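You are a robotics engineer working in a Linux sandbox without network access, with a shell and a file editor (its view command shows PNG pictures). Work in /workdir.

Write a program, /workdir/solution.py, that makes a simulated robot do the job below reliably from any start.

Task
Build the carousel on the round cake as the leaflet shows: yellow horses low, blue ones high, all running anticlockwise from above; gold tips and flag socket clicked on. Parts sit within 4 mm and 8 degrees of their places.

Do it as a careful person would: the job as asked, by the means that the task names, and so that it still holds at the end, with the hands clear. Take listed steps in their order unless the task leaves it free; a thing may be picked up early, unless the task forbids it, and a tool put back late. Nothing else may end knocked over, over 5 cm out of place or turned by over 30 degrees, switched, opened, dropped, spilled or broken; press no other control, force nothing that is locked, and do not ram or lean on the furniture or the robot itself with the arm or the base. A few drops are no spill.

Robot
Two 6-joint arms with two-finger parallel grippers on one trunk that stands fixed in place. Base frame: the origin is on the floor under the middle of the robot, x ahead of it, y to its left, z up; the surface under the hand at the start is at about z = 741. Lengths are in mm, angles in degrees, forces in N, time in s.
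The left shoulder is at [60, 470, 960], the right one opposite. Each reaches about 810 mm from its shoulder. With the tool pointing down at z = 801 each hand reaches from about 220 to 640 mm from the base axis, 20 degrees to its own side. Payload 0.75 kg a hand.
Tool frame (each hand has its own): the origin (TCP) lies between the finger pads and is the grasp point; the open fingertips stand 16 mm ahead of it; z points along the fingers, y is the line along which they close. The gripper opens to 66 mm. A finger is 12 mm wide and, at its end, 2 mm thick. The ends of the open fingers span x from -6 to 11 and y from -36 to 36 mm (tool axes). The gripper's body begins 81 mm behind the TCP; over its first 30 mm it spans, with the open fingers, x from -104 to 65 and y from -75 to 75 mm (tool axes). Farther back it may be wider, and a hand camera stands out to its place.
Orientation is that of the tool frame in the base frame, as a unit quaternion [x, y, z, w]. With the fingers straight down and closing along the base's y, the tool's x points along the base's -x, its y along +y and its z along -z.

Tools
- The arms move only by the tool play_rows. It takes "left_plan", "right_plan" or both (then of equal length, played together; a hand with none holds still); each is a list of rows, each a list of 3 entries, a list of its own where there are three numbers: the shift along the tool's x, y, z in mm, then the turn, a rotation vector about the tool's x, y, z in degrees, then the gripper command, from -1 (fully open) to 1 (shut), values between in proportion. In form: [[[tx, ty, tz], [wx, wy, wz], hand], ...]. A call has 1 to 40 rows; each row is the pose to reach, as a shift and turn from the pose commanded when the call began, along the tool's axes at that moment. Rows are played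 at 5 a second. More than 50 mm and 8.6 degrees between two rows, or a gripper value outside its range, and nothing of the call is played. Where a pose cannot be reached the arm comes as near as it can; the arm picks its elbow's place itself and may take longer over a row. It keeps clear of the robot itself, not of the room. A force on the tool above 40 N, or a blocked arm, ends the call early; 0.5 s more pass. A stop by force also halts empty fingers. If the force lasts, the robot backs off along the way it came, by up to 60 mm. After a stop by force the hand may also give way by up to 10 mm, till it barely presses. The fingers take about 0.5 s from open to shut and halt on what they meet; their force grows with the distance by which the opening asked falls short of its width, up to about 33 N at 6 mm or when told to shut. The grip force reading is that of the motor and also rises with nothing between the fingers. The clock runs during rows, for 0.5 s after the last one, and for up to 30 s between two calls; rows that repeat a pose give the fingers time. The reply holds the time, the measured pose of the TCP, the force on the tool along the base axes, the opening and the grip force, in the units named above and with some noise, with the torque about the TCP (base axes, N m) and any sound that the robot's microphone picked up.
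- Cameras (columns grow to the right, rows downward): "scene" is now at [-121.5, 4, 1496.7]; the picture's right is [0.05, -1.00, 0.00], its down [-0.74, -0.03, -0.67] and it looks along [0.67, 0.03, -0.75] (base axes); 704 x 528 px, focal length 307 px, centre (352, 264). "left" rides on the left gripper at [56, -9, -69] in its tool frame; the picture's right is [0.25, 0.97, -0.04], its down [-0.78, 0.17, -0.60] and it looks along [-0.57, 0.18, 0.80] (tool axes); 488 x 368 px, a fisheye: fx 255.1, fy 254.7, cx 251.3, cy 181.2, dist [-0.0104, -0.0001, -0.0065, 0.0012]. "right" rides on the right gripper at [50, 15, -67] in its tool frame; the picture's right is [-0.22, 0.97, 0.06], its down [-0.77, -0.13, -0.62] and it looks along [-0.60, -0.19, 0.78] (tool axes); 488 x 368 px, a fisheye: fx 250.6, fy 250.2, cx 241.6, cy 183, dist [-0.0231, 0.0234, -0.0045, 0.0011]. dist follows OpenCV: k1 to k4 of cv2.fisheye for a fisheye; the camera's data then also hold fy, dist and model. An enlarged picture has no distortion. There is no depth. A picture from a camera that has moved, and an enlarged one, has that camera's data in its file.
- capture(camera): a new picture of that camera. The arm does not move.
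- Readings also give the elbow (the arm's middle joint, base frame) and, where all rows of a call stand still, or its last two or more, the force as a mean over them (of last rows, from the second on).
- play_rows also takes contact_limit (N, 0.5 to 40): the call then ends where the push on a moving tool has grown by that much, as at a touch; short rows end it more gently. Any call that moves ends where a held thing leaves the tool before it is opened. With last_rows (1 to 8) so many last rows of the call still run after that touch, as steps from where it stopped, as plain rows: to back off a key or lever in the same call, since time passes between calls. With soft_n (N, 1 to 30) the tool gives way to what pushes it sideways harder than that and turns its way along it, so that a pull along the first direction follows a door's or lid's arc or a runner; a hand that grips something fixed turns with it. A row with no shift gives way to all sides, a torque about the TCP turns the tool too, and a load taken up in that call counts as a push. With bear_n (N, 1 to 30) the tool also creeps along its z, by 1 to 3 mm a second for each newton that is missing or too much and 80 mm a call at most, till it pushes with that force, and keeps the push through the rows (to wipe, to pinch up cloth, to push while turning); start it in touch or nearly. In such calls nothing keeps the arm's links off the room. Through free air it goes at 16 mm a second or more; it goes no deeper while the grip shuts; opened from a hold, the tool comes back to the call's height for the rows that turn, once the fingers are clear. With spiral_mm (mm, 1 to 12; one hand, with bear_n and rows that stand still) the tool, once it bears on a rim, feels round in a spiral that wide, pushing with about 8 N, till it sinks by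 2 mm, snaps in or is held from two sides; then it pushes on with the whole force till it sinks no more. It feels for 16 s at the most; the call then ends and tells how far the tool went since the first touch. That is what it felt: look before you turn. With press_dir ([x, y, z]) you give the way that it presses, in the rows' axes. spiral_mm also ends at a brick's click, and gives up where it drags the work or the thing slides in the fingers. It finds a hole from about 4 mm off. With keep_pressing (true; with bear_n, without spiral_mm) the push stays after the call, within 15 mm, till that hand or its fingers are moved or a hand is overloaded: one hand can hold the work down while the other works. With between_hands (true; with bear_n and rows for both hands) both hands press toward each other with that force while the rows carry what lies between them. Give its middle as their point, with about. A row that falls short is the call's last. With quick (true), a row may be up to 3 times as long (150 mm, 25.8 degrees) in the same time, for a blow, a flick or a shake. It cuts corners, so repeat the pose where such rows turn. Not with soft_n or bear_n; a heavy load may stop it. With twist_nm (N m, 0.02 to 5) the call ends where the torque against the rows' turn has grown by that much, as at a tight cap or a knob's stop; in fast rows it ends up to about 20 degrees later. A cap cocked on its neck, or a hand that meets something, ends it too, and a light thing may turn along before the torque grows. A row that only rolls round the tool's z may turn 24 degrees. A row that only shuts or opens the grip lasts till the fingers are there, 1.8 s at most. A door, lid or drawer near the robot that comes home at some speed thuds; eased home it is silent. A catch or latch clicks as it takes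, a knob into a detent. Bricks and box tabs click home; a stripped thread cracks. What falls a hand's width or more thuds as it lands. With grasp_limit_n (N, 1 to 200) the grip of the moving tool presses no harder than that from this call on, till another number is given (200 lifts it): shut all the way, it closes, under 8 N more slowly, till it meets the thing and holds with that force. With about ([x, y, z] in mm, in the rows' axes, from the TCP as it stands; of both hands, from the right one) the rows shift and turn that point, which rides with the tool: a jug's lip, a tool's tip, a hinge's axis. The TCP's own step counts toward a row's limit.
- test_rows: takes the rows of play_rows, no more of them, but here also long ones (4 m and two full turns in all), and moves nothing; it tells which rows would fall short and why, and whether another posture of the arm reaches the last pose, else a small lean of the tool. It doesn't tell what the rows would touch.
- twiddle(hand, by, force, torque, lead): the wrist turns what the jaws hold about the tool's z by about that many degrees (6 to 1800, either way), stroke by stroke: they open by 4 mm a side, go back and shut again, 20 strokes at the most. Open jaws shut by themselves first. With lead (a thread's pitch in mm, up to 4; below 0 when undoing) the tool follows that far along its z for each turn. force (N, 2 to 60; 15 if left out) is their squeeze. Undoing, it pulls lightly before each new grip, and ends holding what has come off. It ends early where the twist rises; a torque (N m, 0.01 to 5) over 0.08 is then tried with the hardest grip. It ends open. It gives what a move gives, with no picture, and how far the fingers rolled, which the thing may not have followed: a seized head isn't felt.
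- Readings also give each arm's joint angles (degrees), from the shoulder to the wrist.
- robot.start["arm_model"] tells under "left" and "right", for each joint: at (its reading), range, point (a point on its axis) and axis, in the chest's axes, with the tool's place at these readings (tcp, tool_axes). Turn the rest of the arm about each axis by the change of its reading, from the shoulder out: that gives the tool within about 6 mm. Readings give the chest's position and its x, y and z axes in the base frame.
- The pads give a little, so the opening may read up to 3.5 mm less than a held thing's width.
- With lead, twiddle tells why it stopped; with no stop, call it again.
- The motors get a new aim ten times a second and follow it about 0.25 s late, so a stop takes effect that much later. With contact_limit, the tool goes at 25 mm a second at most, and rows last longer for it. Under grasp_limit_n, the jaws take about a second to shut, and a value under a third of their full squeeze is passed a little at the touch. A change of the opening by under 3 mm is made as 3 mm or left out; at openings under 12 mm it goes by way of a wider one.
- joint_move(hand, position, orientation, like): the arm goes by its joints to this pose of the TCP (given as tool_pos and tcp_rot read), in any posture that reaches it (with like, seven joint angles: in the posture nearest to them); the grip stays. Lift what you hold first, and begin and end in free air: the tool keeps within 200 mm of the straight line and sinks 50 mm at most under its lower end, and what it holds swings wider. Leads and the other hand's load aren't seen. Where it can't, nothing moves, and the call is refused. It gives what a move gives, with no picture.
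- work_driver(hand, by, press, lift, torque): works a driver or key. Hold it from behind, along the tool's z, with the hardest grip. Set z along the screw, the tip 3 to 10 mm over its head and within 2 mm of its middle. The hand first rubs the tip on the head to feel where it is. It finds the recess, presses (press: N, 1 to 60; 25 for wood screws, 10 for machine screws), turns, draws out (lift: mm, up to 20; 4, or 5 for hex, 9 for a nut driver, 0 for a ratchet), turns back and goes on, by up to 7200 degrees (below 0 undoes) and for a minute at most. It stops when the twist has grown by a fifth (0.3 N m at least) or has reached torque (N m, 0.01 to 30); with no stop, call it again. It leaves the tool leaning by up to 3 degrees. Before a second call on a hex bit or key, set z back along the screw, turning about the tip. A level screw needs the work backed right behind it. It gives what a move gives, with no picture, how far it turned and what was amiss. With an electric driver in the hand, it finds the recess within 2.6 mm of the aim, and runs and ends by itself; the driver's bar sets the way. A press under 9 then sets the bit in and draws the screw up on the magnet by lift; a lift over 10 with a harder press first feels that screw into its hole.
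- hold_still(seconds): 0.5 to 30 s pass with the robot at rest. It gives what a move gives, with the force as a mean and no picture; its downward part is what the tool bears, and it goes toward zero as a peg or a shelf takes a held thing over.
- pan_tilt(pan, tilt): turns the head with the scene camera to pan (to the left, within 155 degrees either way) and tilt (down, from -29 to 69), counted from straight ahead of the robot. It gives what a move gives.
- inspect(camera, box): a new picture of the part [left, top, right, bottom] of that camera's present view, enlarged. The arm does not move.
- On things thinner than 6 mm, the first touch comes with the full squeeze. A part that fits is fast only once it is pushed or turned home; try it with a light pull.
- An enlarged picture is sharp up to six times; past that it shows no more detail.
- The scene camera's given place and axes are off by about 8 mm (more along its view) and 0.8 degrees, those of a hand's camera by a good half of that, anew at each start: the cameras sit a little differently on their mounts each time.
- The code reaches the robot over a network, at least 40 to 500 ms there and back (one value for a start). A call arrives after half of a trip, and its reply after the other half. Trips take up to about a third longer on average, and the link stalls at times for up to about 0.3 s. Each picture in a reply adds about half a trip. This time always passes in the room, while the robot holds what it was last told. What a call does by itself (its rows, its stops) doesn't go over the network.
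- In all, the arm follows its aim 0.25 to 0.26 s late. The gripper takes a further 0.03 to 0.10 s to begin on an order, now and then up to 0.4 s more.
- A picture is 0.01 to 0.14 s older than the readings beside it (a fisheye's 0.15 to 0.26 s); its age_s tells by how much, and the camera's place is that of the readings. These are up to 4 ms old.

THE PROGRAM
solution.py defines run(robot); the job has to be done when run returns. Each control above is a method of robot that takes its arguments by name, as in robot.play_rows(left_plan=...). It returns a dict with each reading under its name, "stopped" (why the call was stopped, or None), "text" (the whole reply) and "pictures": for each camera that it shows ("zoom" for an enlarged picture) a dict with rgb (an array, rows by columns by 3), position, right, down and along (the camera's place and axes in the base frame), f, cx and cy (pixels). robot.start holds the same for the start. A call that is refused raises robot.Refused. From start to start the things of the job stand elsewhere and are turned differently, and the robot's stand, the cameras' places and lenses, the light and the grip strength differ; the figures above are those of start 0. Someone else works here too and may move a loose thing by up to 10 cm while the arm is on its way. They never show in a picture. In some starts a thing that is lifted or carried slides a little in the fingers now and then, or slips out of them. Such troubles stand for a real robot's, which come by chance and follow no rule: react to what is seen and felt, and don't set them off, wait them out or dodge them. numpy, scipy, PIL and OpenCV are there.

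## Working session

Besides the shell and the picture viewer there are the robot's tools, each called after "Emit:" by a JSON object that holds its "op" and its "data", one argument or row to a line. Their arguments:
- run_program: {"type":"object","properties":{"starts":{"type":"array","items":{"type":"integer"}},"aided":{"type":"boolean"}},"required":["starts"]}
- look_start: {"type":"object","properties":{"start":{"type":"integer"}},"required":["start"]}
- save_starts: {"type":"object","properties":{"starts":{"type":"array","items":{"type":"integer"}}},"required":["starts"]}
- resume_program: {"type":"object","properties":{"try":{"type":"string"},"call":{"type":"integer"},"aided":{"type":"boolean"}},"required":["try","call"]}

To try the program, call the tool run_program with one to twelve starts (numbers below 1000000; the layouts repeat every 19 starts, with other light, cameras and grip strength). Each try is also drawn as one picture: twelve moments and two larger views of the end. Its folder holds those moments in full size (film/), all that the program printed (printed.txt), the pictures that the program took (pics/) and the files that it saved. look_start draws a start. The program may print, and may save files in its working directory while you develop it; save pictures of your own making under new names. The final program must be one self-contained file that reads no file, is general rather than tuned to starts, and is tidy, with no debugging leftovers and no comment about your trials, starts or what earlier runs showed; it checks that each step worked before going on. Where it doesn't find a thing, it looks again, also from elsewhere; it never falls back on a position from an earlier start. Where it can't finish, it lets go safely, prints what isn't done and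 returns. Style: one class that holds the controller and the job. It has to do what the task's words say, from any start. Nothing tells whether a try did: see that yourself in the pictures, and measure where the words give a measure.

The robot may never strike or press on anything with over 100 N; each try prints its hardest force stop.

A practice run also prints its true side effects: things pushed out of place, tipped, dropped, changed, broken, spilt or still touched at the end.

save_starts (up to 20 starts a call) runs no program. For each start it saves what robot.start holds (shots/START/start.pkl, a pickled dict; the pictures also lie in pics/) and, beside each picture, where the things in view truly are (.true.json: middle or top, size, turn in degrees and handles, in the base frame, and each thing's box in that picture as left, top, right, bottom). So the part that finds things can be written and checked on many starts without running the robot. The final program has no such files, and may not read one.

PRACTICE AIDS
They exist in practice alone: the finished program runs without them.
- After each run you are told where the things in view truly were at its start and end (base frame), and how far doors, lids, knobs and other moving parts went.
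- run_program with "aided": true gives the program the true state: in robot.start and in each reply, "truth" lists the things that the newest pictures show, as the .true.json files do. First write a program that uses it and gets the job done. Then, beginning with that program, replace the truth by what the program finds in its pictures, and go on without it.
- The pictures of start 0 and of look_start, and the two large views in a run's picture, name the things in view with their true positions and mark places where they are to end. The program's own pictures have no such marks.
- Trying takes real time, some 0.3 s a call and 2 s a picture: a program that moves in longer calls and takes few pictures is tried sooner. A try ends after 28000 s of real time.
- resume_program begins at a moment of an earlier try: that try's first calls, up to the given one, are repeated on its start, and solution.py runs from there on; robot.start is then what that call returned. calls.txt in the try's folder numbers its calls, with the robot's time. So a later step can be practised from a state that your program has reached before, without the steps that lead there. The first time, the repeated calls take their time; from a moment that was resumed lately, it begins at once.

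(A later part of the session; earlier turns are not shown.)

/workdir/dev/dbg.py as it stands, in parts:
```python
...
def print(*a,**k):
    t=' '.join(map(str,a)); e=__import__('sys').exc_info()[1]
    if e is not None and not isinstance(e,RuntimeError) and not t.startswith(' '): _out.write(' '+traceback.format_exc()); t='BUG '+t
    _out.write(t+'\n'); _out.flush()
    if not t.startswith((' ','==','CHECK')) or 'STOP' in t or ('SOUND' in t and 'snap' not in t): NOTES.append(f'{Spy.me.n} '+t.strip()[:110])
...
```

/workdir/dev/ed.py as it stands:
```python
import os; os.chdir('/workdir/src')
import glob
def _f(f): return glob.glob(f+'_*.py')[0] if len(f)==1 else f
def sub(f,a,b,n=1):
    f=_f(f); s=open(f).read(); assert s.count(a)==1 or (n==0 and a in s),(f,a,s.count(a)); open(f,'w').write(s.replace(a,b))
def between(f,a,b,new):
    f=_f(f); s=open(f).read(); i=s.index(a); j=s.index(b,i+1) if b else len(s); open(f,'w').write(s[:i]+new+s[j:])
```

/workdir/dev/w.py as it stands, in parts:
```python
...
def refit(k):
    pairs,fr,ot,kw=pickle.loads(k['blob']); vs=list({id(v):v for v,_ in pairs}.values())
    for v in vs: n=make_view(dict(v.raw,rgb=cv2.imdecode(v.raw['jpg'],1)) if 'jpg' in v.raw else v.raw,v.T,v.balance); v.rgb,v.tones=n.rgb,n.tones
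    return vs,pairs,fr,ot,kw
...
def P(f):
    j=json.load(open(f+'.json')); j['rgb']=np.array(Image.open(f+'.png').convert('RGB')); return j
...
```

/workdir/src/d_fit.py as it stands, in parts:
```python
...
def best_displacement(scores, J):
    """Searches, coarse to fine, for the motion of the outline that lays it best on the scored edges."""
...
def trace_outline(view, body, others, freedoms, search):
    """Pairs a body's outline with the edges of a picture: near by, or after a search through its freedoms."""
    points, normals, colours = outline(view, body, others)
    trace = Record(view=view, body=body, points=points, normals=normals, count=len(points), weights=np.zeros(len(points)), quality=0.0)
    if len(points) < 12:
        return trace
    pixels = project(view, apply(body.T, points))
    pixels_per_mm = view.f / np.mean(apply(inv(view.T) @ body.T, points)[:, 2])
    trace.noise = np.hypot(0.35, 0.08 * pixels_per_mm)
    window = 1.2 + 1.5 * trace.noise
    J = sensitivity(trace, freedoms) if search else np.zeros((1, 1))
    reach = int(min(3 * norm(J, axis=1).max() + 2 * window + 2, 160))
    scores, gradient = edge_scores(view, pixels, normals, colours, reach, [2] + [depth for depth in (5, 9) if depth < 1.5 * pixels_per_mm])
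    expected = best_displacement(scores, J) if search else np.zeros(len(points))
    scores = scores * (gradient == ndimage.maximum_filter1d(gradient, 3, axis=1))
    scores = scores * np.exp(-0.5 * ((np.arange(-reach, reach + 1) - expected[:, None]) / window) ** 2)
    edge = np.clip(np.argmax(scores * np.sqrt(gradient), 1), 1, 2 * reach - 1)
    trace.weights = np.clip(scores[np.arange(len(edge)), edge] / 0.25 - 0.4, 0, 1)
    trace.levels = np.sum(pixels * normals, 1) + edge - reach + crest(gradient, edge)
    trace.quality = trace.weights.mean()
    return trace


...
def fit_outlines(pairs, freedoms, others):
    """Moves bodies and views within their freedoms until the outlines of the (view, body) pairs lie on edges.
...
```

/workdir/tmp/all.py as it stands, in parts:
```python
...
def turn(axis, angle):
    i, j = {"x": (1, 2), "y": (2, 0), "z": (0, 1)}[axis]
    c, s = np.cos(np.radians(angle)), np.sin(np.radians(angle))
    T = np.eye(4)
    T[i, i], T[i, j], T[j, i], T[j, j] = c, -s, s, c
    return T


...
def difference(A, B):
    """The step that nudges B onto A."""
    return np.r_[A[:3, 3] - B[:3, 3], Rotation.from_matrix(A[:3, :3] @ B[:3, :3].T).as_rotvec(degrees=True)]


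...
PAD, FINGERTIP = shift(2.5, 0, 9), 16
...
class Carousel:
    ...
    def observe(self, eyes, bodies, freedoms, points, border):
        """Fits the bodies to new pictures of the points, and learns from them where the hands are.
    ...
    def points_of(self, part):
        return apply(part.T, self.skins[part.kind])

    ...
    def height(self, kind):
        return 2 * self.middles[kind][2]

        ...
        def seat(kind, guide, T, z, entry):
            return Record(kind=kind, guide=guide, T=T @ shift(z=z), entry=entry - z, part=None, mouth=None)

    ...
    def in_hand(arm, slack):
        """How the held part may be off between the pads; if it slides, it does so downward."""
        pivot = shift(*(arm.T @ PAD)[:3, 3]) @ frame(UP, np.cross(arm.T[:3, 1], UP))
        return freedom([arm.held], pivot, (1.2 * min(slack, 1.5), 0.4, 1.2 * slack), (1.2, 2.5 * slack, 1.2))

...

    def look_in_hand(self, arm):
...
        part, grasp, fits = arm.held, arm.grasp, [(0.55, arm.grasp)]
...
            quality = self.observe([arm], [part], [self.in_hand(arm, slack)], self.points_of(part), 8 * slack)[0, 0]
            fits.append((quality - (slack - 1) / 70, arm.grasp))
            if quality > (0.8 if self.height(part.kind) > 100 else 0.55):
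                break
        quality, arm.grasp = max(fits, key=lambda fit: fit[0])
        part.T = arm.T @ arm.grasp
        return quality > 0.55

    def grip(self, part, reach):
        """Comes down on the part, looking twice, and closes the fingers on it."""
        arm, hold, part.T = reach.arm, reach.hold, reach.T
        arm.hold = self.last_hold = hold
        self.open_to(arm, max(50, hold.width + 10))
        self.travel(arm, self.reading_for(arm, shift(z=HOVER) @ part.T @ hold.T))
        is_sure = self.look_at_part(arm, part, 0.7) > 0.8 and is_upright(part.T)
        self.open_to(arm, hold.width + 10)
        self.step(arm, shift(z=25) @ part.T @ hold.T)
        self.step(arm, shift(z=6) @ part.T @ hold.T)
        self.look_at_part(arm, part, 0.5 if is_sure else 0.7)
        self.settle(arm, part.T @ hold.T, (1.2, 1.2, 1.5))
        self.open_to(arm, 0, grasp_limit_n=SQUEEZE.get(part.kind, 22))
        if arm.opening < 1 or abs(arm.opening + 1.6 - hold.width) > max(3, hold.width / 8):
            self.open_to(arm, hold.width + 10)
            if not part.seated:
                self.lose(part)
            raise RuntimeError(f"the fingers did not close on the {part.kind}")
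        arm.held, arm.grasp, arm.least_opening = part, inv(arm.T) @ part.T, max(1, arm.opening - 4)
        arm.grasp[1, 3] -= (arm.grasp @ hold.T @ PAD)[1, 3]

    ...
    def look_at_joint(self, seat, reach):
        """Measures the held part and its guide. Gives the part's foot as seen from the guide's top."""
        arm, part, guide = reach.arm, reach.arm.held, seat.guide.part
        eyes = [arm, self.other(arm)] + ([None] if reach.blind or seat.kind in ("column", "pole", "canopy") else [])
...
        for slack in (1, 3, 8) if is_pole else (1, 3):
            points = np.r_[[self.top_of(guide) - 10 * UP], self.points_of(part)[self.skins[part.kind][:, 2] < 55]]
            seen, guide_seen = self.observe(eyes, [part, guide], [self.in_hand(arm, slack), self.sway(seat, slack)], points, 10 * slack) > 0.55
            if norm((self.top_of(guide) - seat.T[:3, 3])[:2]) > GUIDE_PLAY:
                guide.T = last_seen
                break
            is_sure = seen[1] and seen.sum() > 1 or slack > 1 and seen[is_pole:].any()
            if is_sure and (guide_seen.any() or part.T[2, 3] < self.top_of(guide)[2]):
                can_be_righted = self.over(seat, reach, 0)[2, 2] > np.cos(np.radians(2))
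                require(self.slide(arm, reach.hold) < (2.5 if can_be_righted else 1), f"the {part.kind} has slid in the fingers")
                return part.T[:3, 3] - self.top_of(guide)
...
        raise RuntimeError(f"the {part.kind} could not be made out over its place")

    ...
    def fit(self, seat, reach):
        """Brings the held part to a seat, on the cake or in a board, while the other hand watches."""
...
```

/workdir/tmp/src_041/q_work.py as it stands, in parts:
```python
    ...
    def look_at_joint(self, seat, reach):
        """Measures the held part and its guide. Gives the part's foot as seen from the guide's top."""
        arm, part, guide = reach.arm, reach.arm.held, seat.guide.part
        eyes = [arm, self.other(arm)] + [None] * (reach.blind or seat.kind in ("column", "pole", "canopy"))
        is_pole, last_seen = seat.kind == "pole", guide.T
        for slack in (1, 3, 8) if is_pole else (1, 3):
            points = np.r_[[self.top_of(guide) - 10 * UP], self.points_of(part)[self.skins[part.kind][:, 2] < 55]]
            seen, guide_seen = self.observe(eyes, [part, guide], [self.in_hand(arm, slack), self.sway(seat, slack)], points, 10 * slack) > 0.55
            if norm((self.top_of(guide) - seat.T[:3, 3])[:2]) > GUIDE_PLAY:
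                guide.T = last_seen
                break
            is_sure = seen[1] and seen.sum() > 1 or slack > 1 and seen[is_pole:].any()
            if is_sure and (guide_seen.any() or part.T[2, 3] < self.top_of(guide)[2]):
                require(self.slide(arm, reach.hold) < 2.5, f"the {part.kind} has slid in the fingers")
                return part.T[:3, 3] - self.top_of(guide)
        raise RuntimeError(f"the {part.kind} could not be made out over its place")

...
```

View /workdir/tmp/a.png

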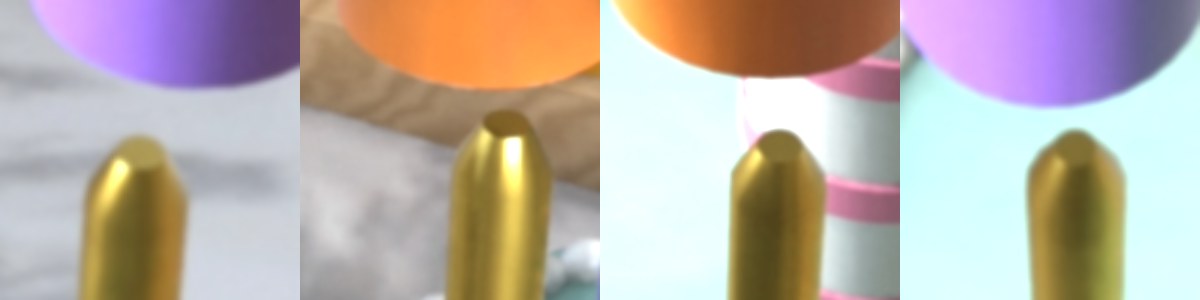

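```bash
cd /workdir/dev; cat > e1.py <<'F'
from ed import *
between('d','    unseen = ~in_picture','    scores = scores * (gradient ==','''    expected = best_displacement(scores, J) if search else np.zeros(len(points))
''')
between('q','    def look_in_hand','    def grip(','''    def look_in_hand(self, arm):
        """Measures how the part sits between the pads, where it may have swung far; False if it cannot be made out."""
        part, grasp, fits = arm.held, arm.grasp, [(0.55, arm.grasp)]
        for slack, swing in (1, 0), (3, 0), (3, 13), (3, -13), (8, 0):
            part.T = arm.T @ PAD @ turn("y", swing) @ inv(PAD) @ grasp
            quality = self.observe([arm], [part], [self.in_hand(arm, slack)], self.points_of(part), 8 * slack)[0, 0]
            fits.append((quality - (slack - 1) / 70, arm.grasp))
            if quality > (0.8 if self.height(part.kind) > 100 else 0.55):
                break
        quality, arm.grasp = max(fits, key=lambda fit: fit[0])
        part.T = arm.T @ arm.grasp
        return quality > 0.55

''')
sub('q','''        is_pole, last_seen = seat.kind == "pole", guide.T
''','''        is_pole, last_seen, grasp = seat.kind == "pole", guide.T, arm.grasp
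''')
sub('q','''        raise RuntimeError(f"the {part.kind} could not be made out over its place")''','''        arm.grasp = grasp
        raise RuntimeError(f"the {part.kind} could not be made out over its place")''')
F
python e1.py; cd /workdir/dev; cat > k39.py <<'F'
from w import *
for sw in (0,13,-13):
  for k in fits('045_start93',[298]):
    vs,pairs,fr,ot,kw=refit(k); b=pairs[0][1]; T=b.T; P=fr[0].pivot; b.T=P@turn('y',sw)@inv(P)@T; tr=fit_outlines(pairs,fr,ot)
    print(sw,k['n'],difference(inv(P)@b.T@inv(T)@P,np.eye(4))[[0,2,4]].round(1),[(round(float(t.quality),2),(e:=t.weights[t.points[:,2]<2.5]).size and round(float(e.mean()),1)) for t in tr if t.body is b])
F
python k39.py; cd ../runs; for d in 043* 045*; do awk -v d=$d '/^SLIDE/{s=$0;n=0;o=""} s!="" && /^( took|UNSEEN|  j )/{l=$0; gsub(/ +/," ",l); m=split(l,a,"["); g=($1=="j")?a[m]:a[2]; sub(/\].*/,"",g); split(g,b," "); o=o" "substr($1,1,1)int(b[5]); if(++n==3){print s,o; s=""}}' $d/debug.txt; done | sed 's/SLIDE //' | sort | awk '{printf "%s | ",$0}'
```

```text
0 298 [1.4 5.  3.8] [(0.97, 0.0)]
13 298 [ 1.   1.1 10.2] [(1.0, 0)]
-13 298 [1.6 5.8 0.9] [(0.97, 0.0)]
blue horse -10 3  t-5 t-9 t0 | blue horse -12 4  j-12 j-12 j-12 | blue horse -14 4  t-4 t0 j0 | blue horse -17 3  t2 t-17 t-16 | blue horse -18 6  t-6 t-7 t0 | blue horse -19 1  t-19 t-19 j-19 | blue horse -9 1  t-8 t0 j0 | blue horse 10 2  j10 j10 j10 | blue horse 13 6  t13 j13 j13 | blue horse 14 1  t1 j14 j14 | blue horse 16 2  t3 t-2 j0 | blue horse 17 6  t17 t18 j17 | canopy -9 0  j-10 j-10 j-10 | canopy 11 3  t10 j10 j10 | canopy 8 1  t8 j8 j8 | column -11 1  j-9 j-8 j-8 | column -13 2  j-12 j-11 j-11 | column -17 1  t-15 t-16 j-18 | column -18 4  t-17 j-16 j-16 | column -8 5  j-6 j-5 j-6 | column 12 5  t7 j11 j11 | column 13 5  t7 j12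 j12 | column 9 0  t3 j9 j10 | flag -11 5  t0 t-13 t-12 | flag -13 2  t-4 j-13 j-13 | flag -17 5  t-3 j-17 j-16 | flag -19 3  t-21 t-21 j-20 | flag -8 1  t-1 t-15 t-16 | flag -8 2  j-9 j-9 j-9 | flag -9 3  t-2 j-9 j-9 | flag -9 6  j-9 j-10 j-10 | flag 9 3  t-2 j9 j8 | pole -10 1  t-9 j-10 j-11 | pole -11 1  t-10 j-10 j-10 | pole -12 3  t-8 j-10 j-10 | pole -13 0  t-7 j-13 j-13 | pole -13 1  j-12 j-12 j-12 | pole -13 2  t-12 j-14 j-14 | pole -13 4  j-13 j-13 j-13 | pole -13 4  t-14 t-14 j-13 | pole -14 0  j-12 j-12 j-12 | pole -14 3  j-9 j-9 j-9 | pole -15 3  t-13 t-13 j-13 | pole -17 5  t-19 t-18 j-17 | pole -18 2  t-13 j-19 j-19 | pole -18 2  t-18 t-18 j-18 | pole -18 3  t-15 t-15 j-15 | pole -18 3  t-20 j-17 j-16 | pole -18 6  t-17 j-16 j-16 | pole -7 3  j-7 j-7 j-7 | pole -7 5  j-7 j-7 j-7 | pole -8 1  t-7 j-9 j-9 | pole -8 6  j-7 j-7 j-7 | pole -9 1  j-8 j-8 j-8 | pole -9 2  t1 j-6 j-6 | pole -9 3  t-11 t-10 j-9 | pole -9 4  j-9 j-9 j-9 | pole 10 2  t7 j8 j8 | pole 10 5  t7 j7 j7 | pole 12 3  j10 t16 t17 | pole 13 4  t15 t15 j14 | pole 14 5  j13 j13 j13 | pole 14 6  t2 j10 j10 | pole 15 1  t6 j14 j14 | pole 16 1  j13 j13 j13 | pole 16 5  t11 j15 j15 | pole 16 5  t16 t-8 t14 | pole 17 3  t17 t20 j17 | pole 17 5  U0 t17 t19 | pole 7 1  j7 j7 j7 | pole 7 2  j6 j6 j6 | short spacer -11 3  j-10 j-11 j-10 | short spacer -12 0  j-11 j-12 j-12 | short spacer -13 2  t-11 j-12 j-12 | short spacer -9 1  t-8 j-8 j-9 | short spacer -9 3  t-8 t-8 t0 | short spacer 10 2  j10 j11 j11 | short spacer 10 3  t9 j8 j8 | short spacer 16 1  t9 j15 j15 | socket -16 0  j-11 j-14 t-15 | socket -16 2  t-16 t-16 j-16 | socket -17 2  t-12 j-16 j-17 | socket -19 0  t-13 t-18 t1 | socket -9 2  t-8 j-8 j-8 | socket 11 2  t9 j11 j11 | socket 12 3  t6 j11 j11 | socket 16 3  t15 t15 j16 | tall spacer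 -10 1  t-9 j-9 j-9 | tall spacer -11 4  j-9 j-9 j-9 | tall spacer -12 4  t-6 j-11 j-10 | tall spacer -17 3  t-13 t-16 t0 | tall spacer -18 3  t-17 t-17 t0 | tall spacer -19 1  t-19 j-18 j-18 | tall spacer -8 1  j-7 j-7 j-7 | tall spacer 10 3  t8 j9 j10 | tall spacer 14 3  t8 j13 j13 | tall spacer 15 1  t7 t1 j1 | tall spacer 7 2  j6 j6 j6 | tall spacer 8 3  t6 j8 j8 | tall spacer 9 4  t6 j8 j8 | tip -10 3  t-6 j-8 j-8 | tip -11 0  j-6 j-7 j-8 | tip -11 0  j-9 j-10 j-10 | tip -11 1  j-10 j-9 j-10 | tip -11 1  j-8 j-9 j-10 | tip -11 1  t-7 j-11 j-10 | tip -11 3  t-10 j-11 j-11 | tip -11 3  t0 j0 j0 | tip -12 1  j-10 j-11 j-11 | tip -12 2  j-10 j-11 j-11 | tip -12 3  j-9 t-12 t-12 | tip -13 2  t-8 j-11 j-11 | tip -16 1  t-11 j-14 j-14 | tip -16 2  t-12 j-15 j-15 | tip -17 1  j-13 t-16 t-16 | tip -17 1  t-9 j-15 j-15 | tip -17 3  j-6 t-16 t-16 | tip -18 0  t-1 j-8 t-17 | tip -18 1  t-12 j-16 j-17 | tip -18 3  j-8 t-16 t-16 | tip -19 1  t-11 t-17 t0 | tip -19 2  t-14 t0 j0 | tip 10 3  t8 t-1 j0 | tip 13 0  j12 j13 j13 | tip 13 1  j11 j12 j12 | tip 13 2  j12 j13 j13 | tip 14 0  t10 j14 j14 | tip 15 0  t15 t15 j15 | tip 16 3  t10 j16 j15 | tip 18 1  t10 j17 j16 | tip 8 1  t4 j8 j8 | tip 9 1  j9 j10 j9 | tip 9 2  j7 j8 j10 | tip 9 3  j9 j10 j10 | tip 9 3  t4 j8 j8 | tip 9 3  t6 j9 j9 | yellow horse -10 2  j-9 j-10 j-10 | yellow horse -10 6  t0 j-9 j-9 | yellow horse -11 1  j-7 j-7 j-7 | yellow horse -12 4  t-4 j-12 j-12 | yellow horse -13 3  t-4 j-12 j-12 | yellow horse -14 4  j-10 j-10 j-10 | yellow horse -14 5  t0 t0 j2 | yellow horse -16 1  t-16 t-15 j-12 | yellow horse -17 1  t-17 t-17 j-17 | yellow horse -17 5  t-14 t-13 j-17 | yellow horse -18 1  t-3 t-18 t-17 | yellow horse -9 2  j-12 j-12 j-12 | yellow horse -9 3  j-8 j-8 j-8 | yellow horse 10 3  t4 j9 j9 | yellow horse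 13 1  j12 j13 j13 | yellow horse 17 6  t7 t0 j0 | yellow horse 18 4  t0 t18 t18 | yellow horse 9 4  j8 j8 j9 | 
```

```bash
cd /workdir; ls; ls src dev; wc -l src/*.py; cat dev/mk.sh; cat dev/rep.sh
```

```text
__pycache__
dev
pics
runs
shots
solution.py
src
start0
tmp
dev:
a1.py
a2.py
c1.py
c2.py
c3.py
c4.py
c5.py
c6.py
c7.py
cp.py
dbg.py
e1.py
e2.py
e3.py
e4.py
e5.py
ed.py
ev.py
f1.py
f2.py
f3.py
f4.py
f5.py
f6.py
g1.py
g2.py
g3.py
hy.py
js.py
k1.py
k10.py
k11.py
k12.py
k13.py
k14.py
k15.py
k16.py
k17.py
k18.py
k19.py
k2.py
k20.py
k21.py
k22.py
k23.py
k24.py
k25.py
k26.py
k27.py
k28.py
k29.py
k3.py
k30.py
k31.py
k32.py
k33.py
k34.py
k35.py
k36.py
k37.py
k38.py
k39.py
k4.py
k5.py
k6.py
k7.py
k8.py
k9.py
kin0.py
mk.sh
mont.py
p1.py
pl.py
q1.py
q2.py
q3.py
q4.py
q5.py
q6.py
q7.py
q8.py
rep.sh
s1.py
sf.py
sm.py
sv.sh
t1.py
t10.py
t12.py
t2.py
t3.py
t4.py
t5.py
t6.py
t7.py
t8.py
t9.py
trial.py
u.py
v1.py
v2.py
variants.py
vz.py
w.py
x1.py
x10.py
x2.py
x3.py
x4.py
x5.py
x6.py
x7.py
x8.py
x9.py
xa.py
xd.py
xf.py
xs.py
xt.py

src:
a_geom.py
b_pics.py
c_shapes.py
d_fit.py
e_room.py
f_holds.py
m_ctl.py
n_travel.py
o_survey.py
p_plan.py
q_work.py
z_run.py
   165 src/a_geom.py
   164 src/b_pics.py
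   107 src/c_shapes.py
   221 src/d_fit.py
    56 src/e_room.py
    54 src/f_holds.py
   282 src/m_ctl.py
   107 src/n_travel.py
   274 src/o_survey.py
   191 src/p_plan.py
   485 src/q_work.py
     3 src/z_run.py
  2109 total
#!/bin/sh
cd /workdir; cat src/[a-y]_*.py dev/dbg.py dev/$1.py > solution.py; python -m py_compile solution.py
cd /workdir/runs; date
for d in $1_start*; do echo "--- $d"; cut -c1-110 $d/notes.txt | uniq -f1 | head -${2:-25}; [ -z "$3" ] || grep JUDGE $d/debug.txt | python -c "
import sys,re
for l in sys.stdin:
    o=[]
    for p in l.split('JUDGE')[1].split('|'):
        if not p.strip(): continue
        w=p.split(); d={x[0]:float(x[1:]) for x in w[1:]}
        if w[0] in('flag','cano','tip','sock') or d['t']>3 or abs(d.get('y',0))>3 or (d['r']>20 and abs(d['a'])>2): o.append(p.strip())
    print('   J',len(l.split('|')),' | '.join(o))"; done
```

```bash
cd /workdir; cat src/q_work.py src/z_run.py
```

```text
    # ------------------------------------------------------------ taking a part and putting it down

    def settle(self, arm, T, tolerance):
        """Steps toward the pose T, which is that of the held part if there is one, until it is near enough."""
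        grasp = arm.grasp if arm.held else np.eye(4)
        for _ in range(5):
            self.step(arm, T @ inv(grasp))
            if norm(difference(T, arm.T @ grasp)[:3] / tolerance) < 1:
                break

    def carry_to(self, arm, T, **options):
        self.step(arm, T @ inv(arm.grasp), **options)

    @staticmethod
    def in_hand(arm, slack):
        """How the held part may be off between the pads; if it slides, it does so downward."""
        pivot = shift(*(arm.T @ PAD)[:3, 3]) @ frame(UP, np.cross(arm.T[:3, 1], UP))
        return freedom([arm.held], pivot, (1.2 * min(slack, 1.5), 0.4, 1.2 * slack), (1.2, 2.5 * slack, 1.2))

    def look_at_part(self, arm, part, enough):
        """Measures a part from close by. Unless it fits well enough, no other pose may explain the picture better."""
        quality = self.observe([arm], [part], [self.looseness(part)], self.points_of(part), 10)[0, 0]
        if quality < enough and not part.seated:
            self.parts = without(self.parts, part)
            rivals = self.spot(self.shoot(arm, self.points_of(part), 70), part.kind, True)
            rivals = [rival for rival in rivals if rival.quality > quality + 0.1
                      and (rival.T[:3, 2] @ part.T[:3, 2] < 0.98 or norm(self.middle(rival) - self.middle(part)) > 4)]
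            if quality < 0.5 or rivals:
                self.lose(part)
                self.adopt(rivals, 1)
                raise RuntimeError(f"the {part.kind} is not where it was seen")
            self.parts.append(part)
        return quality

    def look_in_hand(self, arm):
        """Measures how the part sits between the pads, where it may have swung far; False if it cannot be made out."""
        part, grasp, fits = arm.held, arm.grasp, [(0.55, arm.grasp)]
        for slack, swing in (1, 0), (3, 0), (3, 13), (3, -13), (8, 0):
            part.T = arm.T @ PAD @ turn("y", swing) @ inv(PAD) @ grasp
            quality = self.observe([arm], [part], [self.in_hand(arm, slack)], self.points_of(part), 8 * slack)[0, 0]
            fits.append((quality - (slack - 1) / 70, arm.grasp))
            if quality > (0.8 if self.height(part.kind) > 100 else 0.55):
                break
        quality, arm.grasp = max(fits, key=lambda fit: fit[0])
        part.T = arm.T @ arm.grasp
        return quality > 0.55

    def grip(self, part, reach):
        """Comes down on the part, looking twice, and closes the fingers on it."""
        arm, hold, part.T = reach.arm, reach.hold, reach.T
        arm.hold = self.last_hold = hold
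        self.open_to(arm, max(50, hold.width + 10))
        self.travel(arm, self.reading_for(arm, shift(z=HOVER) @ part.T @ hold.T))
        is_sure = self.look_at_part(arm, part, 0.7) > 0.8 and is_upright(part.T)
        self.open_to(arm, hold.width + 10)
        self.step(arm, shift(z=25) @ part.T @ hold.T)
        self.step(arm, shift(z=6) @ part.T @ hold.T)
        self.look_at_part(arm, part, 0.5 if is_sure else 0.7)
        self.settle(arm, part.T @ hold.T, (1.2, 1.2, 1.5))
        self.open_to(arm, 0, grasp_limit_n=SQUEEZE.get(part.kind, 22))
        if arm.opening < 1 or abs(arm.opening + 1.6 - hold.width) > max(3, hold.width / 8):
            self.open_to(arm, hold.width + 10)
            if not part.seated:
                self.lose(part)
            raise RuntimeError(f"the fingers did not close on the {part.kind}")
        arm.held, arm.grasp, arm.least_opening = part, inv(arm.T) @ part.T, max(1, arm.opening - 4)
        arm.grasp[1, 3] -= (arm.grasp @ hold.T @ PAD)[1, 3]

    def take(self, part, reach):
        self.grip(part, reach)
        part.mouth, part.askew, part.mishaps, part.origin = None, False, 0, nudged(part.T, -reach.arm.bias)
        self.step(reach.arm, shift(z=HOVER) @ reach.arm.T, learn=False)

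    def let_go(self, arm):
        arm.held = None
        self.open_to(arm, arm.hold.width + 10)
        self.withdraw(arm)

    @staticmethod
    def slide(arm, hold):
        """How far the held part is from a hold; up to 1, that changes little for the hand."""
        return norm(difference(arm.grasp @ hold.T @ PAD, PAD) / [4, 4, 4, 6, 6, 6])

    def present_hold(self, arm):
        """The hold as it was planned or, if the part has slid far in the fingers, as it is."""
        return arm.hold if self.slide(arm, arm.hold) < 1 else Record(T=inv(arm.grasp), width=arm.hold.width, cost=0)

    def put_down(self, arm, at_seat):
        """Sets the held part down: best on a spot from which it can go on to its seat, at worst where it was taken."""
        part, hold, best = arm.held, self.present_hold(arm), Record(cost=np.inf)
        for site in self.stages(part, at_seat)[0]:
            reach = self.best_reach(arm, hold, site)
            reach.cost += min(site.onward, 200) + reach.drop
            best = min(best, reach, key=lambda choice: choice.cost)
        if best.cost == np.inf:
            site = self.site_of_part(self.new_part(part.kind, part.origin), self.maps(part))
            site.poses = [part.origin]
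            best = self.best_reach(arm, hold, site)
        require(best.cost < np.inf, f"there is no free spot for the {part.kind}")
        mouth = best.site.mouth
        if mouth is not None:
            self.fit(Record(kind=part.kind, guide=self.hole(mouth, bore(BOARD_HOLE_RADII[part.kind], 0)), T=best.T, mouth=mouth), best)
            return
        T = shift(z=best.drop) @ best.T
        self.travel(arm, self.reading_for(arm, shift(z=30) @ T @ inv(arm.grasp)))
        self.look_in_hand(arm)
        self.settle(arm, shift(z=24) @ T, (1, 1, 5))
        self.carry_to(arm, shift(z=8) @ T, learn=False, stride=4)
        self.carry_to(arm, shift(z=-1.5) @ T, learn=False, stride=3)
        part.T = shift(*(part.T - T)[:2, 3]) @ best.T
        self.let_go(arm)

    # ------------------------------------------------------------ fitting a part

    @staticmethod
    def top_of(part):
        return apply(part.T, UP * max(piece.points[:, 2].max() for piece in part.pieces))

    def sway(self, seat, slack):
        """How a seat's guide may be off. One that is nearly all covered stays as it was last seen."""
        guide = seat.guide.part
        capped = any(arm.held and norm(arm.held.T[:3, 3] + 5 * UP - self.top_of(guide)) < 6 for arm in self.arms)
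        scope = 0.15 if seat.kind == "canopy" else 0.3 if capped and seat.kind in CLICKED else 1
        tall = self.top_of(guide)[2] > self.cake.T[2, 3] + 20
        lean, lift = (1.0, slack ** 2) if tall else (0.2, 1)
        return freedom([guide], shift(*guide.T[:2, 3], self.cake.T[2, 3] - 15),
                       0.4 * scope * np.array([1, 1, lift]), (lean * scope, lean * scope, 0))

    def look_at_joint(self, seat, reach):
        """Measures the held part and its guide. Gives the part's foot as seen from the guide's top."""
        arm, part, guide = reach.arm, reach.arm.held, seat.guide.part
        eyes = [arm, self.other(arm)] + ([None] if reach.blind or seat.kind in ("column", "pole", "canopy") else [])
        is_pole, last_seen, grasp = seat.kind == "pole", guide.T, arm.grasp
        for slack in (1, 3, 8) if is_pole else (1, 3):
            points = np.r_[[self.top_of(guide) - 10 * UP], self.points_of(part)[self.skins[part.kind][:, 2] < 55]]
            seen, guide_seen = self.observe(eyes, [part, guide], [self.in_hand(arm, slack), self.sway(seat, slack)], points, 10 * slack) > 0.55
            if norm((self.top_of(guide) - seat.T[:3, 3])[:2]) > GUIDE_PLAY:
                guide.T = last_seen
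                break
            is_sure = seen[1] and seen.sum() > 1 or slack > 1 and seen[is_pole:].any()
            if is_sure and (guide_seen.any() or part.T[2, 3] < self.top_of(guide)[2]):
                can_be_righted = self.over(seat, reach, 0)[2, 2] > np.cos(np.radians(2))
                require(self.slide(arm, reach.hold) < (2.5 if can_be_righted else 1), f"the {part.kind} has slid in the fingers")
                return part.T[:3, 3] - self.top_of(guide)
        arm.grasp = grasp
        raise RuntimeError(f"the {part.kind} could not be made out over its place")

    def over(self, seat, reach, gap):
        """The pose of the held part with its foot so far above its guide's top: upright, as far as the arm allows."""
        arm, upright = reach.arm, pose(reach.T[:3, :3], self.top_of(seat.guide.part) + gap * UP)
        as_planned = difference(upright @ reach.hold.T, upright @ inv(arm.grasp)) * [0, 0, 0, 1, 1, 1]
        leaning = [nudged(upright, as_planned * share) for share in np.linspace(0, 1, 5)]
        return next((T for T in leaning if joint_room(joints_for(arm.hand, T @ inv(arm.grasp))) > 0), leaning[-1])

    def near_over(self, seat, reach, gap):
        """Like over, but a slight lean is left as it is, since turning the hand unsettles the arm."""
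        goal = self.over(seat, reach, gap)
        lean = difference(reach.arm.held.T, goal) * [0, 0, 0, 1, 1, 1]
        allowed = 2 if self.height(seat.kind) < 38 or seat.kind == "flag" else 0.6
        return nudged(goal, lean * allowed / max(norm(lean), allowed))

    def engage(self, seat, reach):
        """Lines the part up with its guide and lowers it until it has entered; a tight fit only has to be centred.

        After two misses it tries a little to the side."""
        arm, misses, waits, lowered = reach.arm, 0, 0, False
        while misses < 6 and waits < 10:
            aim = circle(1.3 * (misses > 1), 0, 90 * misses)
            offset = self.look_at_joint(seat, reach) - aim
            aside, gap = norm(offset[:2]), offset[2]
            if seat.kind in CLICKED and (self.clicked or aside < 4 and gap < -1.5 or lowered and aside < 1.3):
                return
            if aside < 2 and gap < -3.2 or aside < 4.5 and gap < -4.5:
                return
            if lowered and (gap > -1.5 or aside > 2):
                self.carry_to(arm, self.near_over(seat, reach, 8), learn=False)
                misses, waits, lowered = misses + 1, 0, False
                continue
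            lowered = lowered or aside < 0.7 + 0.07 * waits and gap < 7.5
            if lowered:
                self.carry_to(arm, shift(*aim) @ self.near_over(seat, reach, -6.5), learn=False, stride=3)
            else:
                self.settle(arm, shift(*aim) @ self.near_over(seat, reach, 4.5), (0.7, 0.7, 5))
            waits += 1
        raise RuntimeError(f"the {seat.kind} would not go in")

    def lower(self, arm, start, end):
        """Slides the held part down its guide, a stretch at a time, as long as it follows; a long arm lags more."""
        lag = max(8, norm(end[:3, 3] - SHOULDER[arm.hand]) / 50)
        for share in np.linspace(0, 1, int(abs(start - end)[2, 3] / 25) + 2)[1:]:
            goal = nudged(start, difference(end, start) * share)
            self.carry_to(arm, goal, learn=False, stride=4)
            require((arm.held.T - goal)[2, 3] < lag, f"the {arm.held.kind} stuck on its way down")

    def thread_canopy(self, seat, reach):
        """Brings the canopy's holes over the tops of the poles, however these lean, and lowers it on to them.

        If a pole catches beside its hole, the canopy is stirred round until the pole has found it."""
        arm, tops = reach.arm, np.array([self.top_of(other.part) for other in self.seats if other.kind == "pole"])
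        level = pose(reach.T[:3, :3], [*reach.T[:2, 3], tops[:, 2].mean()])

        def placed(x):
            return nudged(level, np.r_[x[:2], 0, 0, 0, x[2]])

        best = least_squares(lambda x: np.r_[cdist(tops, apply(placed(x), RINGS * self.scale)).min(1) ** 2, x[:2]], np.zeros(3)).x
        self.lower(arm, arm.held.T, shift(z=8) @ placed(best))
        self.look_at_joint(seat, reach)
        self.settle(arm, shift(z=4) @ placed(best), (1, 1, 3))
        down = shift(z=-8) @ placed(best) @ inv(arm.grasp)
        for offsets in [[], *(circle(radius, 1, range(0, 361, 60)) for radius in (2, 3, 4))]:
            for offset in [*offsets, (0, 0, 0)]:
                self.step(arm, shift(*offset) @ down, learn=False, stride=3)
            self.look_at_joint(seat, reach)
            if apply(arm.held.T, RINGS * self.scale)[:, 2].max() < level[2, 3] - 3:
                self.step(arm, shift(z=9 + (reach.T - level)[2, 3]) @ down, learn=False, stride=3)
                return

    def watch(self, arm, target, radius, tool_poses=(), dip=22):
        """Takes a free hand to where it sees the target."""
        self.open_to(arm, 66)
        post = self.lookout(arm, target, radius, tool_poses, dip)
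        if post is None or self.route(arm, post) is None:
            self.clear_hands()
            post = self.lookout(arm, target, radius, tool_poses, dip)
        require(post is not None, f"the {arm.hand} hand found no place to look from")
        self.travel(arm, post)

    def insert(self, seat, reach, end):
        arm, self.clicked = reach.arm, False
        self.engage(seat, reach)
        if seat.kind in CLICKED:
            self.press(arm)
            require(self.clicked or self.look_at_joint(seat, reach)[2] < -1.5, f"the {seat.kind} did not click on")
        elif seat.kind == "canopy":
            self.thread_canopy(seat, reach)
        else:
            self.lower(arm, self.over(seat, reach, -6.5), end)

    def fit(self, seat, reach):
        """Brings the held part to a seat, on the cake or in a board, while the other hand watches."""
        arm, part, mark = reach.arm, reach.arm.held, self.top_of(seat.guide.part)
        end = shift(z=reach.drop + 1) @ reach.T
        stops = [T @ inv(arm.grasp) for T in (self.over(seat, reach, 4), self.over(seat, reach, 50), end)]
        target, radius = (mark - 50 * UP, 90) if seat.kind == "canopy" else (mark, 8)
        for _ in range(2):
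            self.watch(self.other(arm), target, radius, stops, 35 if seat.kind in STICKS else 22)
            if self.route(arm, self.reading_for(arm, self.over(seat, reach, 15) @ inv(arm.grasp))):
                break
            self.clear_hands()
        if reach.blind:
            self.observe([self.other(arm), None], [seat.guide.part], [self.sway(seat, 1)], mark - 10 * UP, 30)
        self.travel(arm, self.reading_for(arm, self.over(seat, reach, 15) @ inv(arm.grasp)))
        try:
            self.insert(seat, reach, end)
        except RuntimeError:
            if arm.held:
                raise
            self.parts.append(self.lost.pop())  # What slips out here may well have dropped into its seat.
        part.T = seat.T = reach.T
        part.seated, part.mouth = seat.mouth is None, seat.mouth
        seat.part, seat.checked, seat.is_fast = part, False, self.clicked or seat.kind not in CLICKED
        self.let_go(arm)

    # ------------------------------------------------------------ checking

    def check_seat(self, seat):
        """Measures a part that was just fitted, if need be from other places. If it is not there, the seat is empty."""
        part = seat.part
        for slack in (1, 2, 6):
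            part.T = seat.T
            eyes = self.arms + [None] * (slack > 1)
            if self.observe(eyes, [part], [self.looseness(part, slack)], self.points_of(part), 8 * slack).max() > 0.6:
                seat.checked = True
                return
            if slack == 1:
                self.clear_hands()
                for arm in self.arms:
                    self.watch(arm, self.middle(part), 15)
        seat.part = None
        self.lose(part)
        raise RuntimeError(f"the {seat.kind} is not in its place")

    def review(self, seats):
        """Measures the parts in these seats, with the head and the free hands."""
        parts = [seat.part for seat in seats]
        eyes = [arm for arm in self.arms if not arm.held]
        for arm in eyes:
            self.watch(arm, self.cake.T[:3, 3] + 40 * UP, 110)
        self.observe([*eyes, None], parts, [self.looseness(part) for part in parts], np.concatenate(list(map(self.points_of, parts))), 5)
        self.clear_hands()

    @staticmethod
    def sits_badly(seat):
        error = difference(seat.part.T, seat.T)
        return error[2] > (4.5 if seat.is_fast else 2.5) or not is_round(seat.kind) and abs(error[5]) > 5.5

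    def correct(self, seat):
        """Takes hold of a part that sits badly, and presses it home or turns it right."""
        part, right = seat.part, seat.T @ inv(seat.part.T)
        site = self.site_of_part(part, self.maps(part, seat.guide.part))
        reaches = [reach for reach in self.reaches(seat.kind, site)
                   if reach.cost < np.inf and self.ease(reach.arm, right @ reach.T @ reach.hold.T, reach.hold, site) < np.inf]
        require(reaches, f"no hand can set the {seat.kind} right")
        reach = min(reaches, key=lambda choice: choice.cost)
        self.grip(part, reach)
        self.clicked, seat.checked, reach.T = False, False, right @ reach.T
        try:
            if seat.kind in CLICKED:
                self.press(reach.arm)
                seat.is_fast |= self.clicked
            elif seat.kind == "canopy":
                self.thread_canopy(seat, reach)
            else:
                self.carry_to(reach.arm, shift(z=1) @ reach.T, learn=False, stride=3)
        finally:
            self.let_go(reach.arm)

    @staticmethod
    def fork_at(fork, T, distance=0):
        """The tool's pose for a fork round a horse at the pose T, drawn back by a distance."""
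        return shift(*apply(T, fork.point) - distance * unit(fork.T[:3, 2] * [1, 1, 0])) @ fork.T

    def choose_fork(self, seat):
        """The roomiest way to set the open fingers round the nose or the tail of a horse under the canopy.

        The finger that is to push comes nearer to the horse than the other."""
        horse, roof = seat.part, [other.part for other in self.storeys[1] if other.part]
        site = Record(maps=Record(palm=self.space(roof), fingers=self.space([*roof, horse], True)), rise=0)
        sense = np.sign(difference(seat.T, horse.T)[5])
        rim, best = roof[0].pieces[0].points[:, 0].max(), Record(cost=np.inf)
        for arm, (point, azimuth, tilt) in product(self.arms, HORSE_FORKS):
            fork = Record(arm=arm, point=np.multiply(point, self.scale), sense=sense, cost=abs(wrapped(azimuth, 180)) / 8,
                          T=tool_at(0, 0, bearing(horse.T[:, 0]) + azimuth, tilt, 7))
            _, across, along = apply(inv(self.fork_at(fork, horse.T)), self.points_of(horse)).T
            low, high = np.percentile(across[along < FINGERTIP + 2], (0, 100))
            fork.T, fork.width = fork.T @ shift(y=(low + high) / 2 - 2 * sense), high - low + 2
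            for T, distance in (horse.T, 0), (seat.T @ turn("z", 8 * sense), 0), (horse.T, FORK_RUN):
                tool = self.fork_at(fork, T, distance)
                points = apply(inv(roof[0].T) @ tool, np.r_[arm.palm_skin, self.finger_points(fork.width + 10)])
                gap = np.maximum(norm(points[:, :2], axis=1) - rim, -points[:, 2]).min()
                fork.cost += self.ease(arm, tool, fork, site) + 8 / gap if gap > 3 else np.inf
            best = min(best, fork, key=lambda choice: choice.cost)
        require(best.cost < np.inf, f"no hand can turn the {seat.kind}")
        return best

    def turn_horse(self, seat):
        """Pushes one end of a horse under the canopy across, bit by bit, until the horse runs true."""
        fork = self.choose_fork(seat)
        arm, horse = fork.arm, seat.part

        def still_to_turn():
            seen = self.observe([arm, None], [horse], [self.looseness(horse)], self.points_of(horse), 10).max() > 0.6
            require(seen, f"the {seat.kind} could not be made out")
            return difference(seat.T, horse.T)[5] * fork.sense

        self.open_to(arm, fork.width + 10)
        self.travel(arm, self.reading_for(arm, self.fork_at(fork, horse.T, FORK_RUN)))
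        try:
            for distance in (35, 16, 0):
                angle = still_to_turn()
                if angle < 4:
                    return
                self.settle(arm, self.fork_at(fork, horse.T, distance), 1.5)
            start = arm.T
            for push in np.arange(2, 9 + angle / 2, 1.2):
                if still_to_turn() < 2.5:
                    break
                self.step(arm, start @ shift(y=-push * fork.sense), learn=False, stride=1)
        finally:
            self.step(arm, arm.T @ shift(y=3.5 * fork.sense), learn=False, stride=1.5)
            self.step(arm, self.fork_at(fork, horse.T, FORK_RUN), learn=False, stride=4)
        still_to_turn()

    # ------------------------------------------------------------ the job

    def advance(self, seat):
        """Takes a part and fits it, or puts it down where it can be taken in a better way."""
        if not any(arm.held for arm in self.arms):
            self.survey()
            if self.missing(seat.kind):
                self.search(seat.kind)
            self.take(*self.choose(seat))
        arm = next(arm for arm in self.arms if arm.held)
        seen, site = self.look_in_hand(arm), self.site_of_seat(seat)
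        reach = self.best_reach(arm, self.present_hold(arm), site)
        patience = 1 + seen * (4 if seat.kind in STICKS else 2)
        if reach.cost < np.inf and arm.held.mishaps < patience:
            arm.held.mishaps += 1
            self.fit(seat, reach)
        else:
            self.put_down(arm, self.costs(seat.kind, [site])[0])

    def fill(self, seat):
        """Works on a seat until its part is seen to sit well. A part that stays a little off is left so."""
        self.setbacks = corrections = 0
        for _ in range(24):
            try:
                if seat.part and not seat.checked:
                    self.check_seat(seat)
                if seat.part and (corrections == 3 or not self.sits_badly(seat)):
                    return
                for arm in self.arms:
                    if arm.held:
                        self.look_in_hand(arm)
                self.clear_hands()
                self.follow_cake()
                if seat.part:
                    corrections += 1
                    is_covered = "horse" in seat.kind and self.storeys[1][0].part
                    (self.turn_horse if is_covered else self.correct)(seat)
                    continue
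                self.advance(seat)
            except Exception as trouble:
                print(f"{seat.kind}: {trouble}")
                self.setbacks += 1
                self.last_hold.cost += 2
                if self.setbacks == 9:
                    break
        raise RuntimeError(f"the {seat.kind} could not be fitted")

    def inspect_and_mend(self, seats):
        """Looks over what has been built and sets right what is out of true, until a look finds no fault."""
        for attempt in range(3):
            self.setbacks = attempt
            try:
                self.clear_hands()
                self.follow_cake()
                self.review(seats)
            except Exception as trouble:
                print(f"review: {trouble}")
                continue
            if not any(map(self.sits_badly, seats)):
                return
            for seat in seats:
                self.fill(seat)

    def prepare(self):
        for _ in range(3):
            try:
                self.calibrate()
                self.build_models()
                self.find_boards()
                self.list_seats()
                return
            except Exception as trouble:
                print(f"looking round: {trouble}")
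        raise RuntimeError("the table could not be made out")

    def assemble(self):
        """Builds and looks over both storeys; the horses are looked over twice, since pressing on the poles may turn them."""
        horses = [seat for seat in self.seats if "horse" in seat.kind]
        for storey, also in zip(self.storeys, ([], horses)):
            for seat in storey:
                self.fill(seat)
            self.inspect_and_mend(storey + also)

    def leave(self):
        """Puts down what is still held and takes the hands away."""
        for _ in range(3):
            try:
                self.clear_hands()
                for arm in self.arms:
                    if arm.held:
                        self.put_down(arm, 0)
                        self.clear_hands()
                return
            except Exception as trouble:
                print(f"leaving: {trouble}")

    def build(self):
        try:
            self.prepare()
            self.assemble()
        except Exception as trouble:
            print(f"Giving up: {trouble}.")
        if not self.seats:
            print("Not done: nothing has been built.")
            return
        self.leave()
        fitted = [seat for seat in self.seats if seat.part]
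        faults = ([f"a {seat.kind} is not fitted" for seat in without(self.seats, *fitted)]
                  + [f"a {seat.kind} sits badly" for seat in fitted if self.sits_badly(seat)]
                  + [f"a {seat.kind} has not clicked on" for seat in fitted if not seat.is_fast])
        print(f"Not done: {'; '.join(faults)}." if faults else "The carousel is built.")

def run(robot):
    Carousel(robot).build()
```

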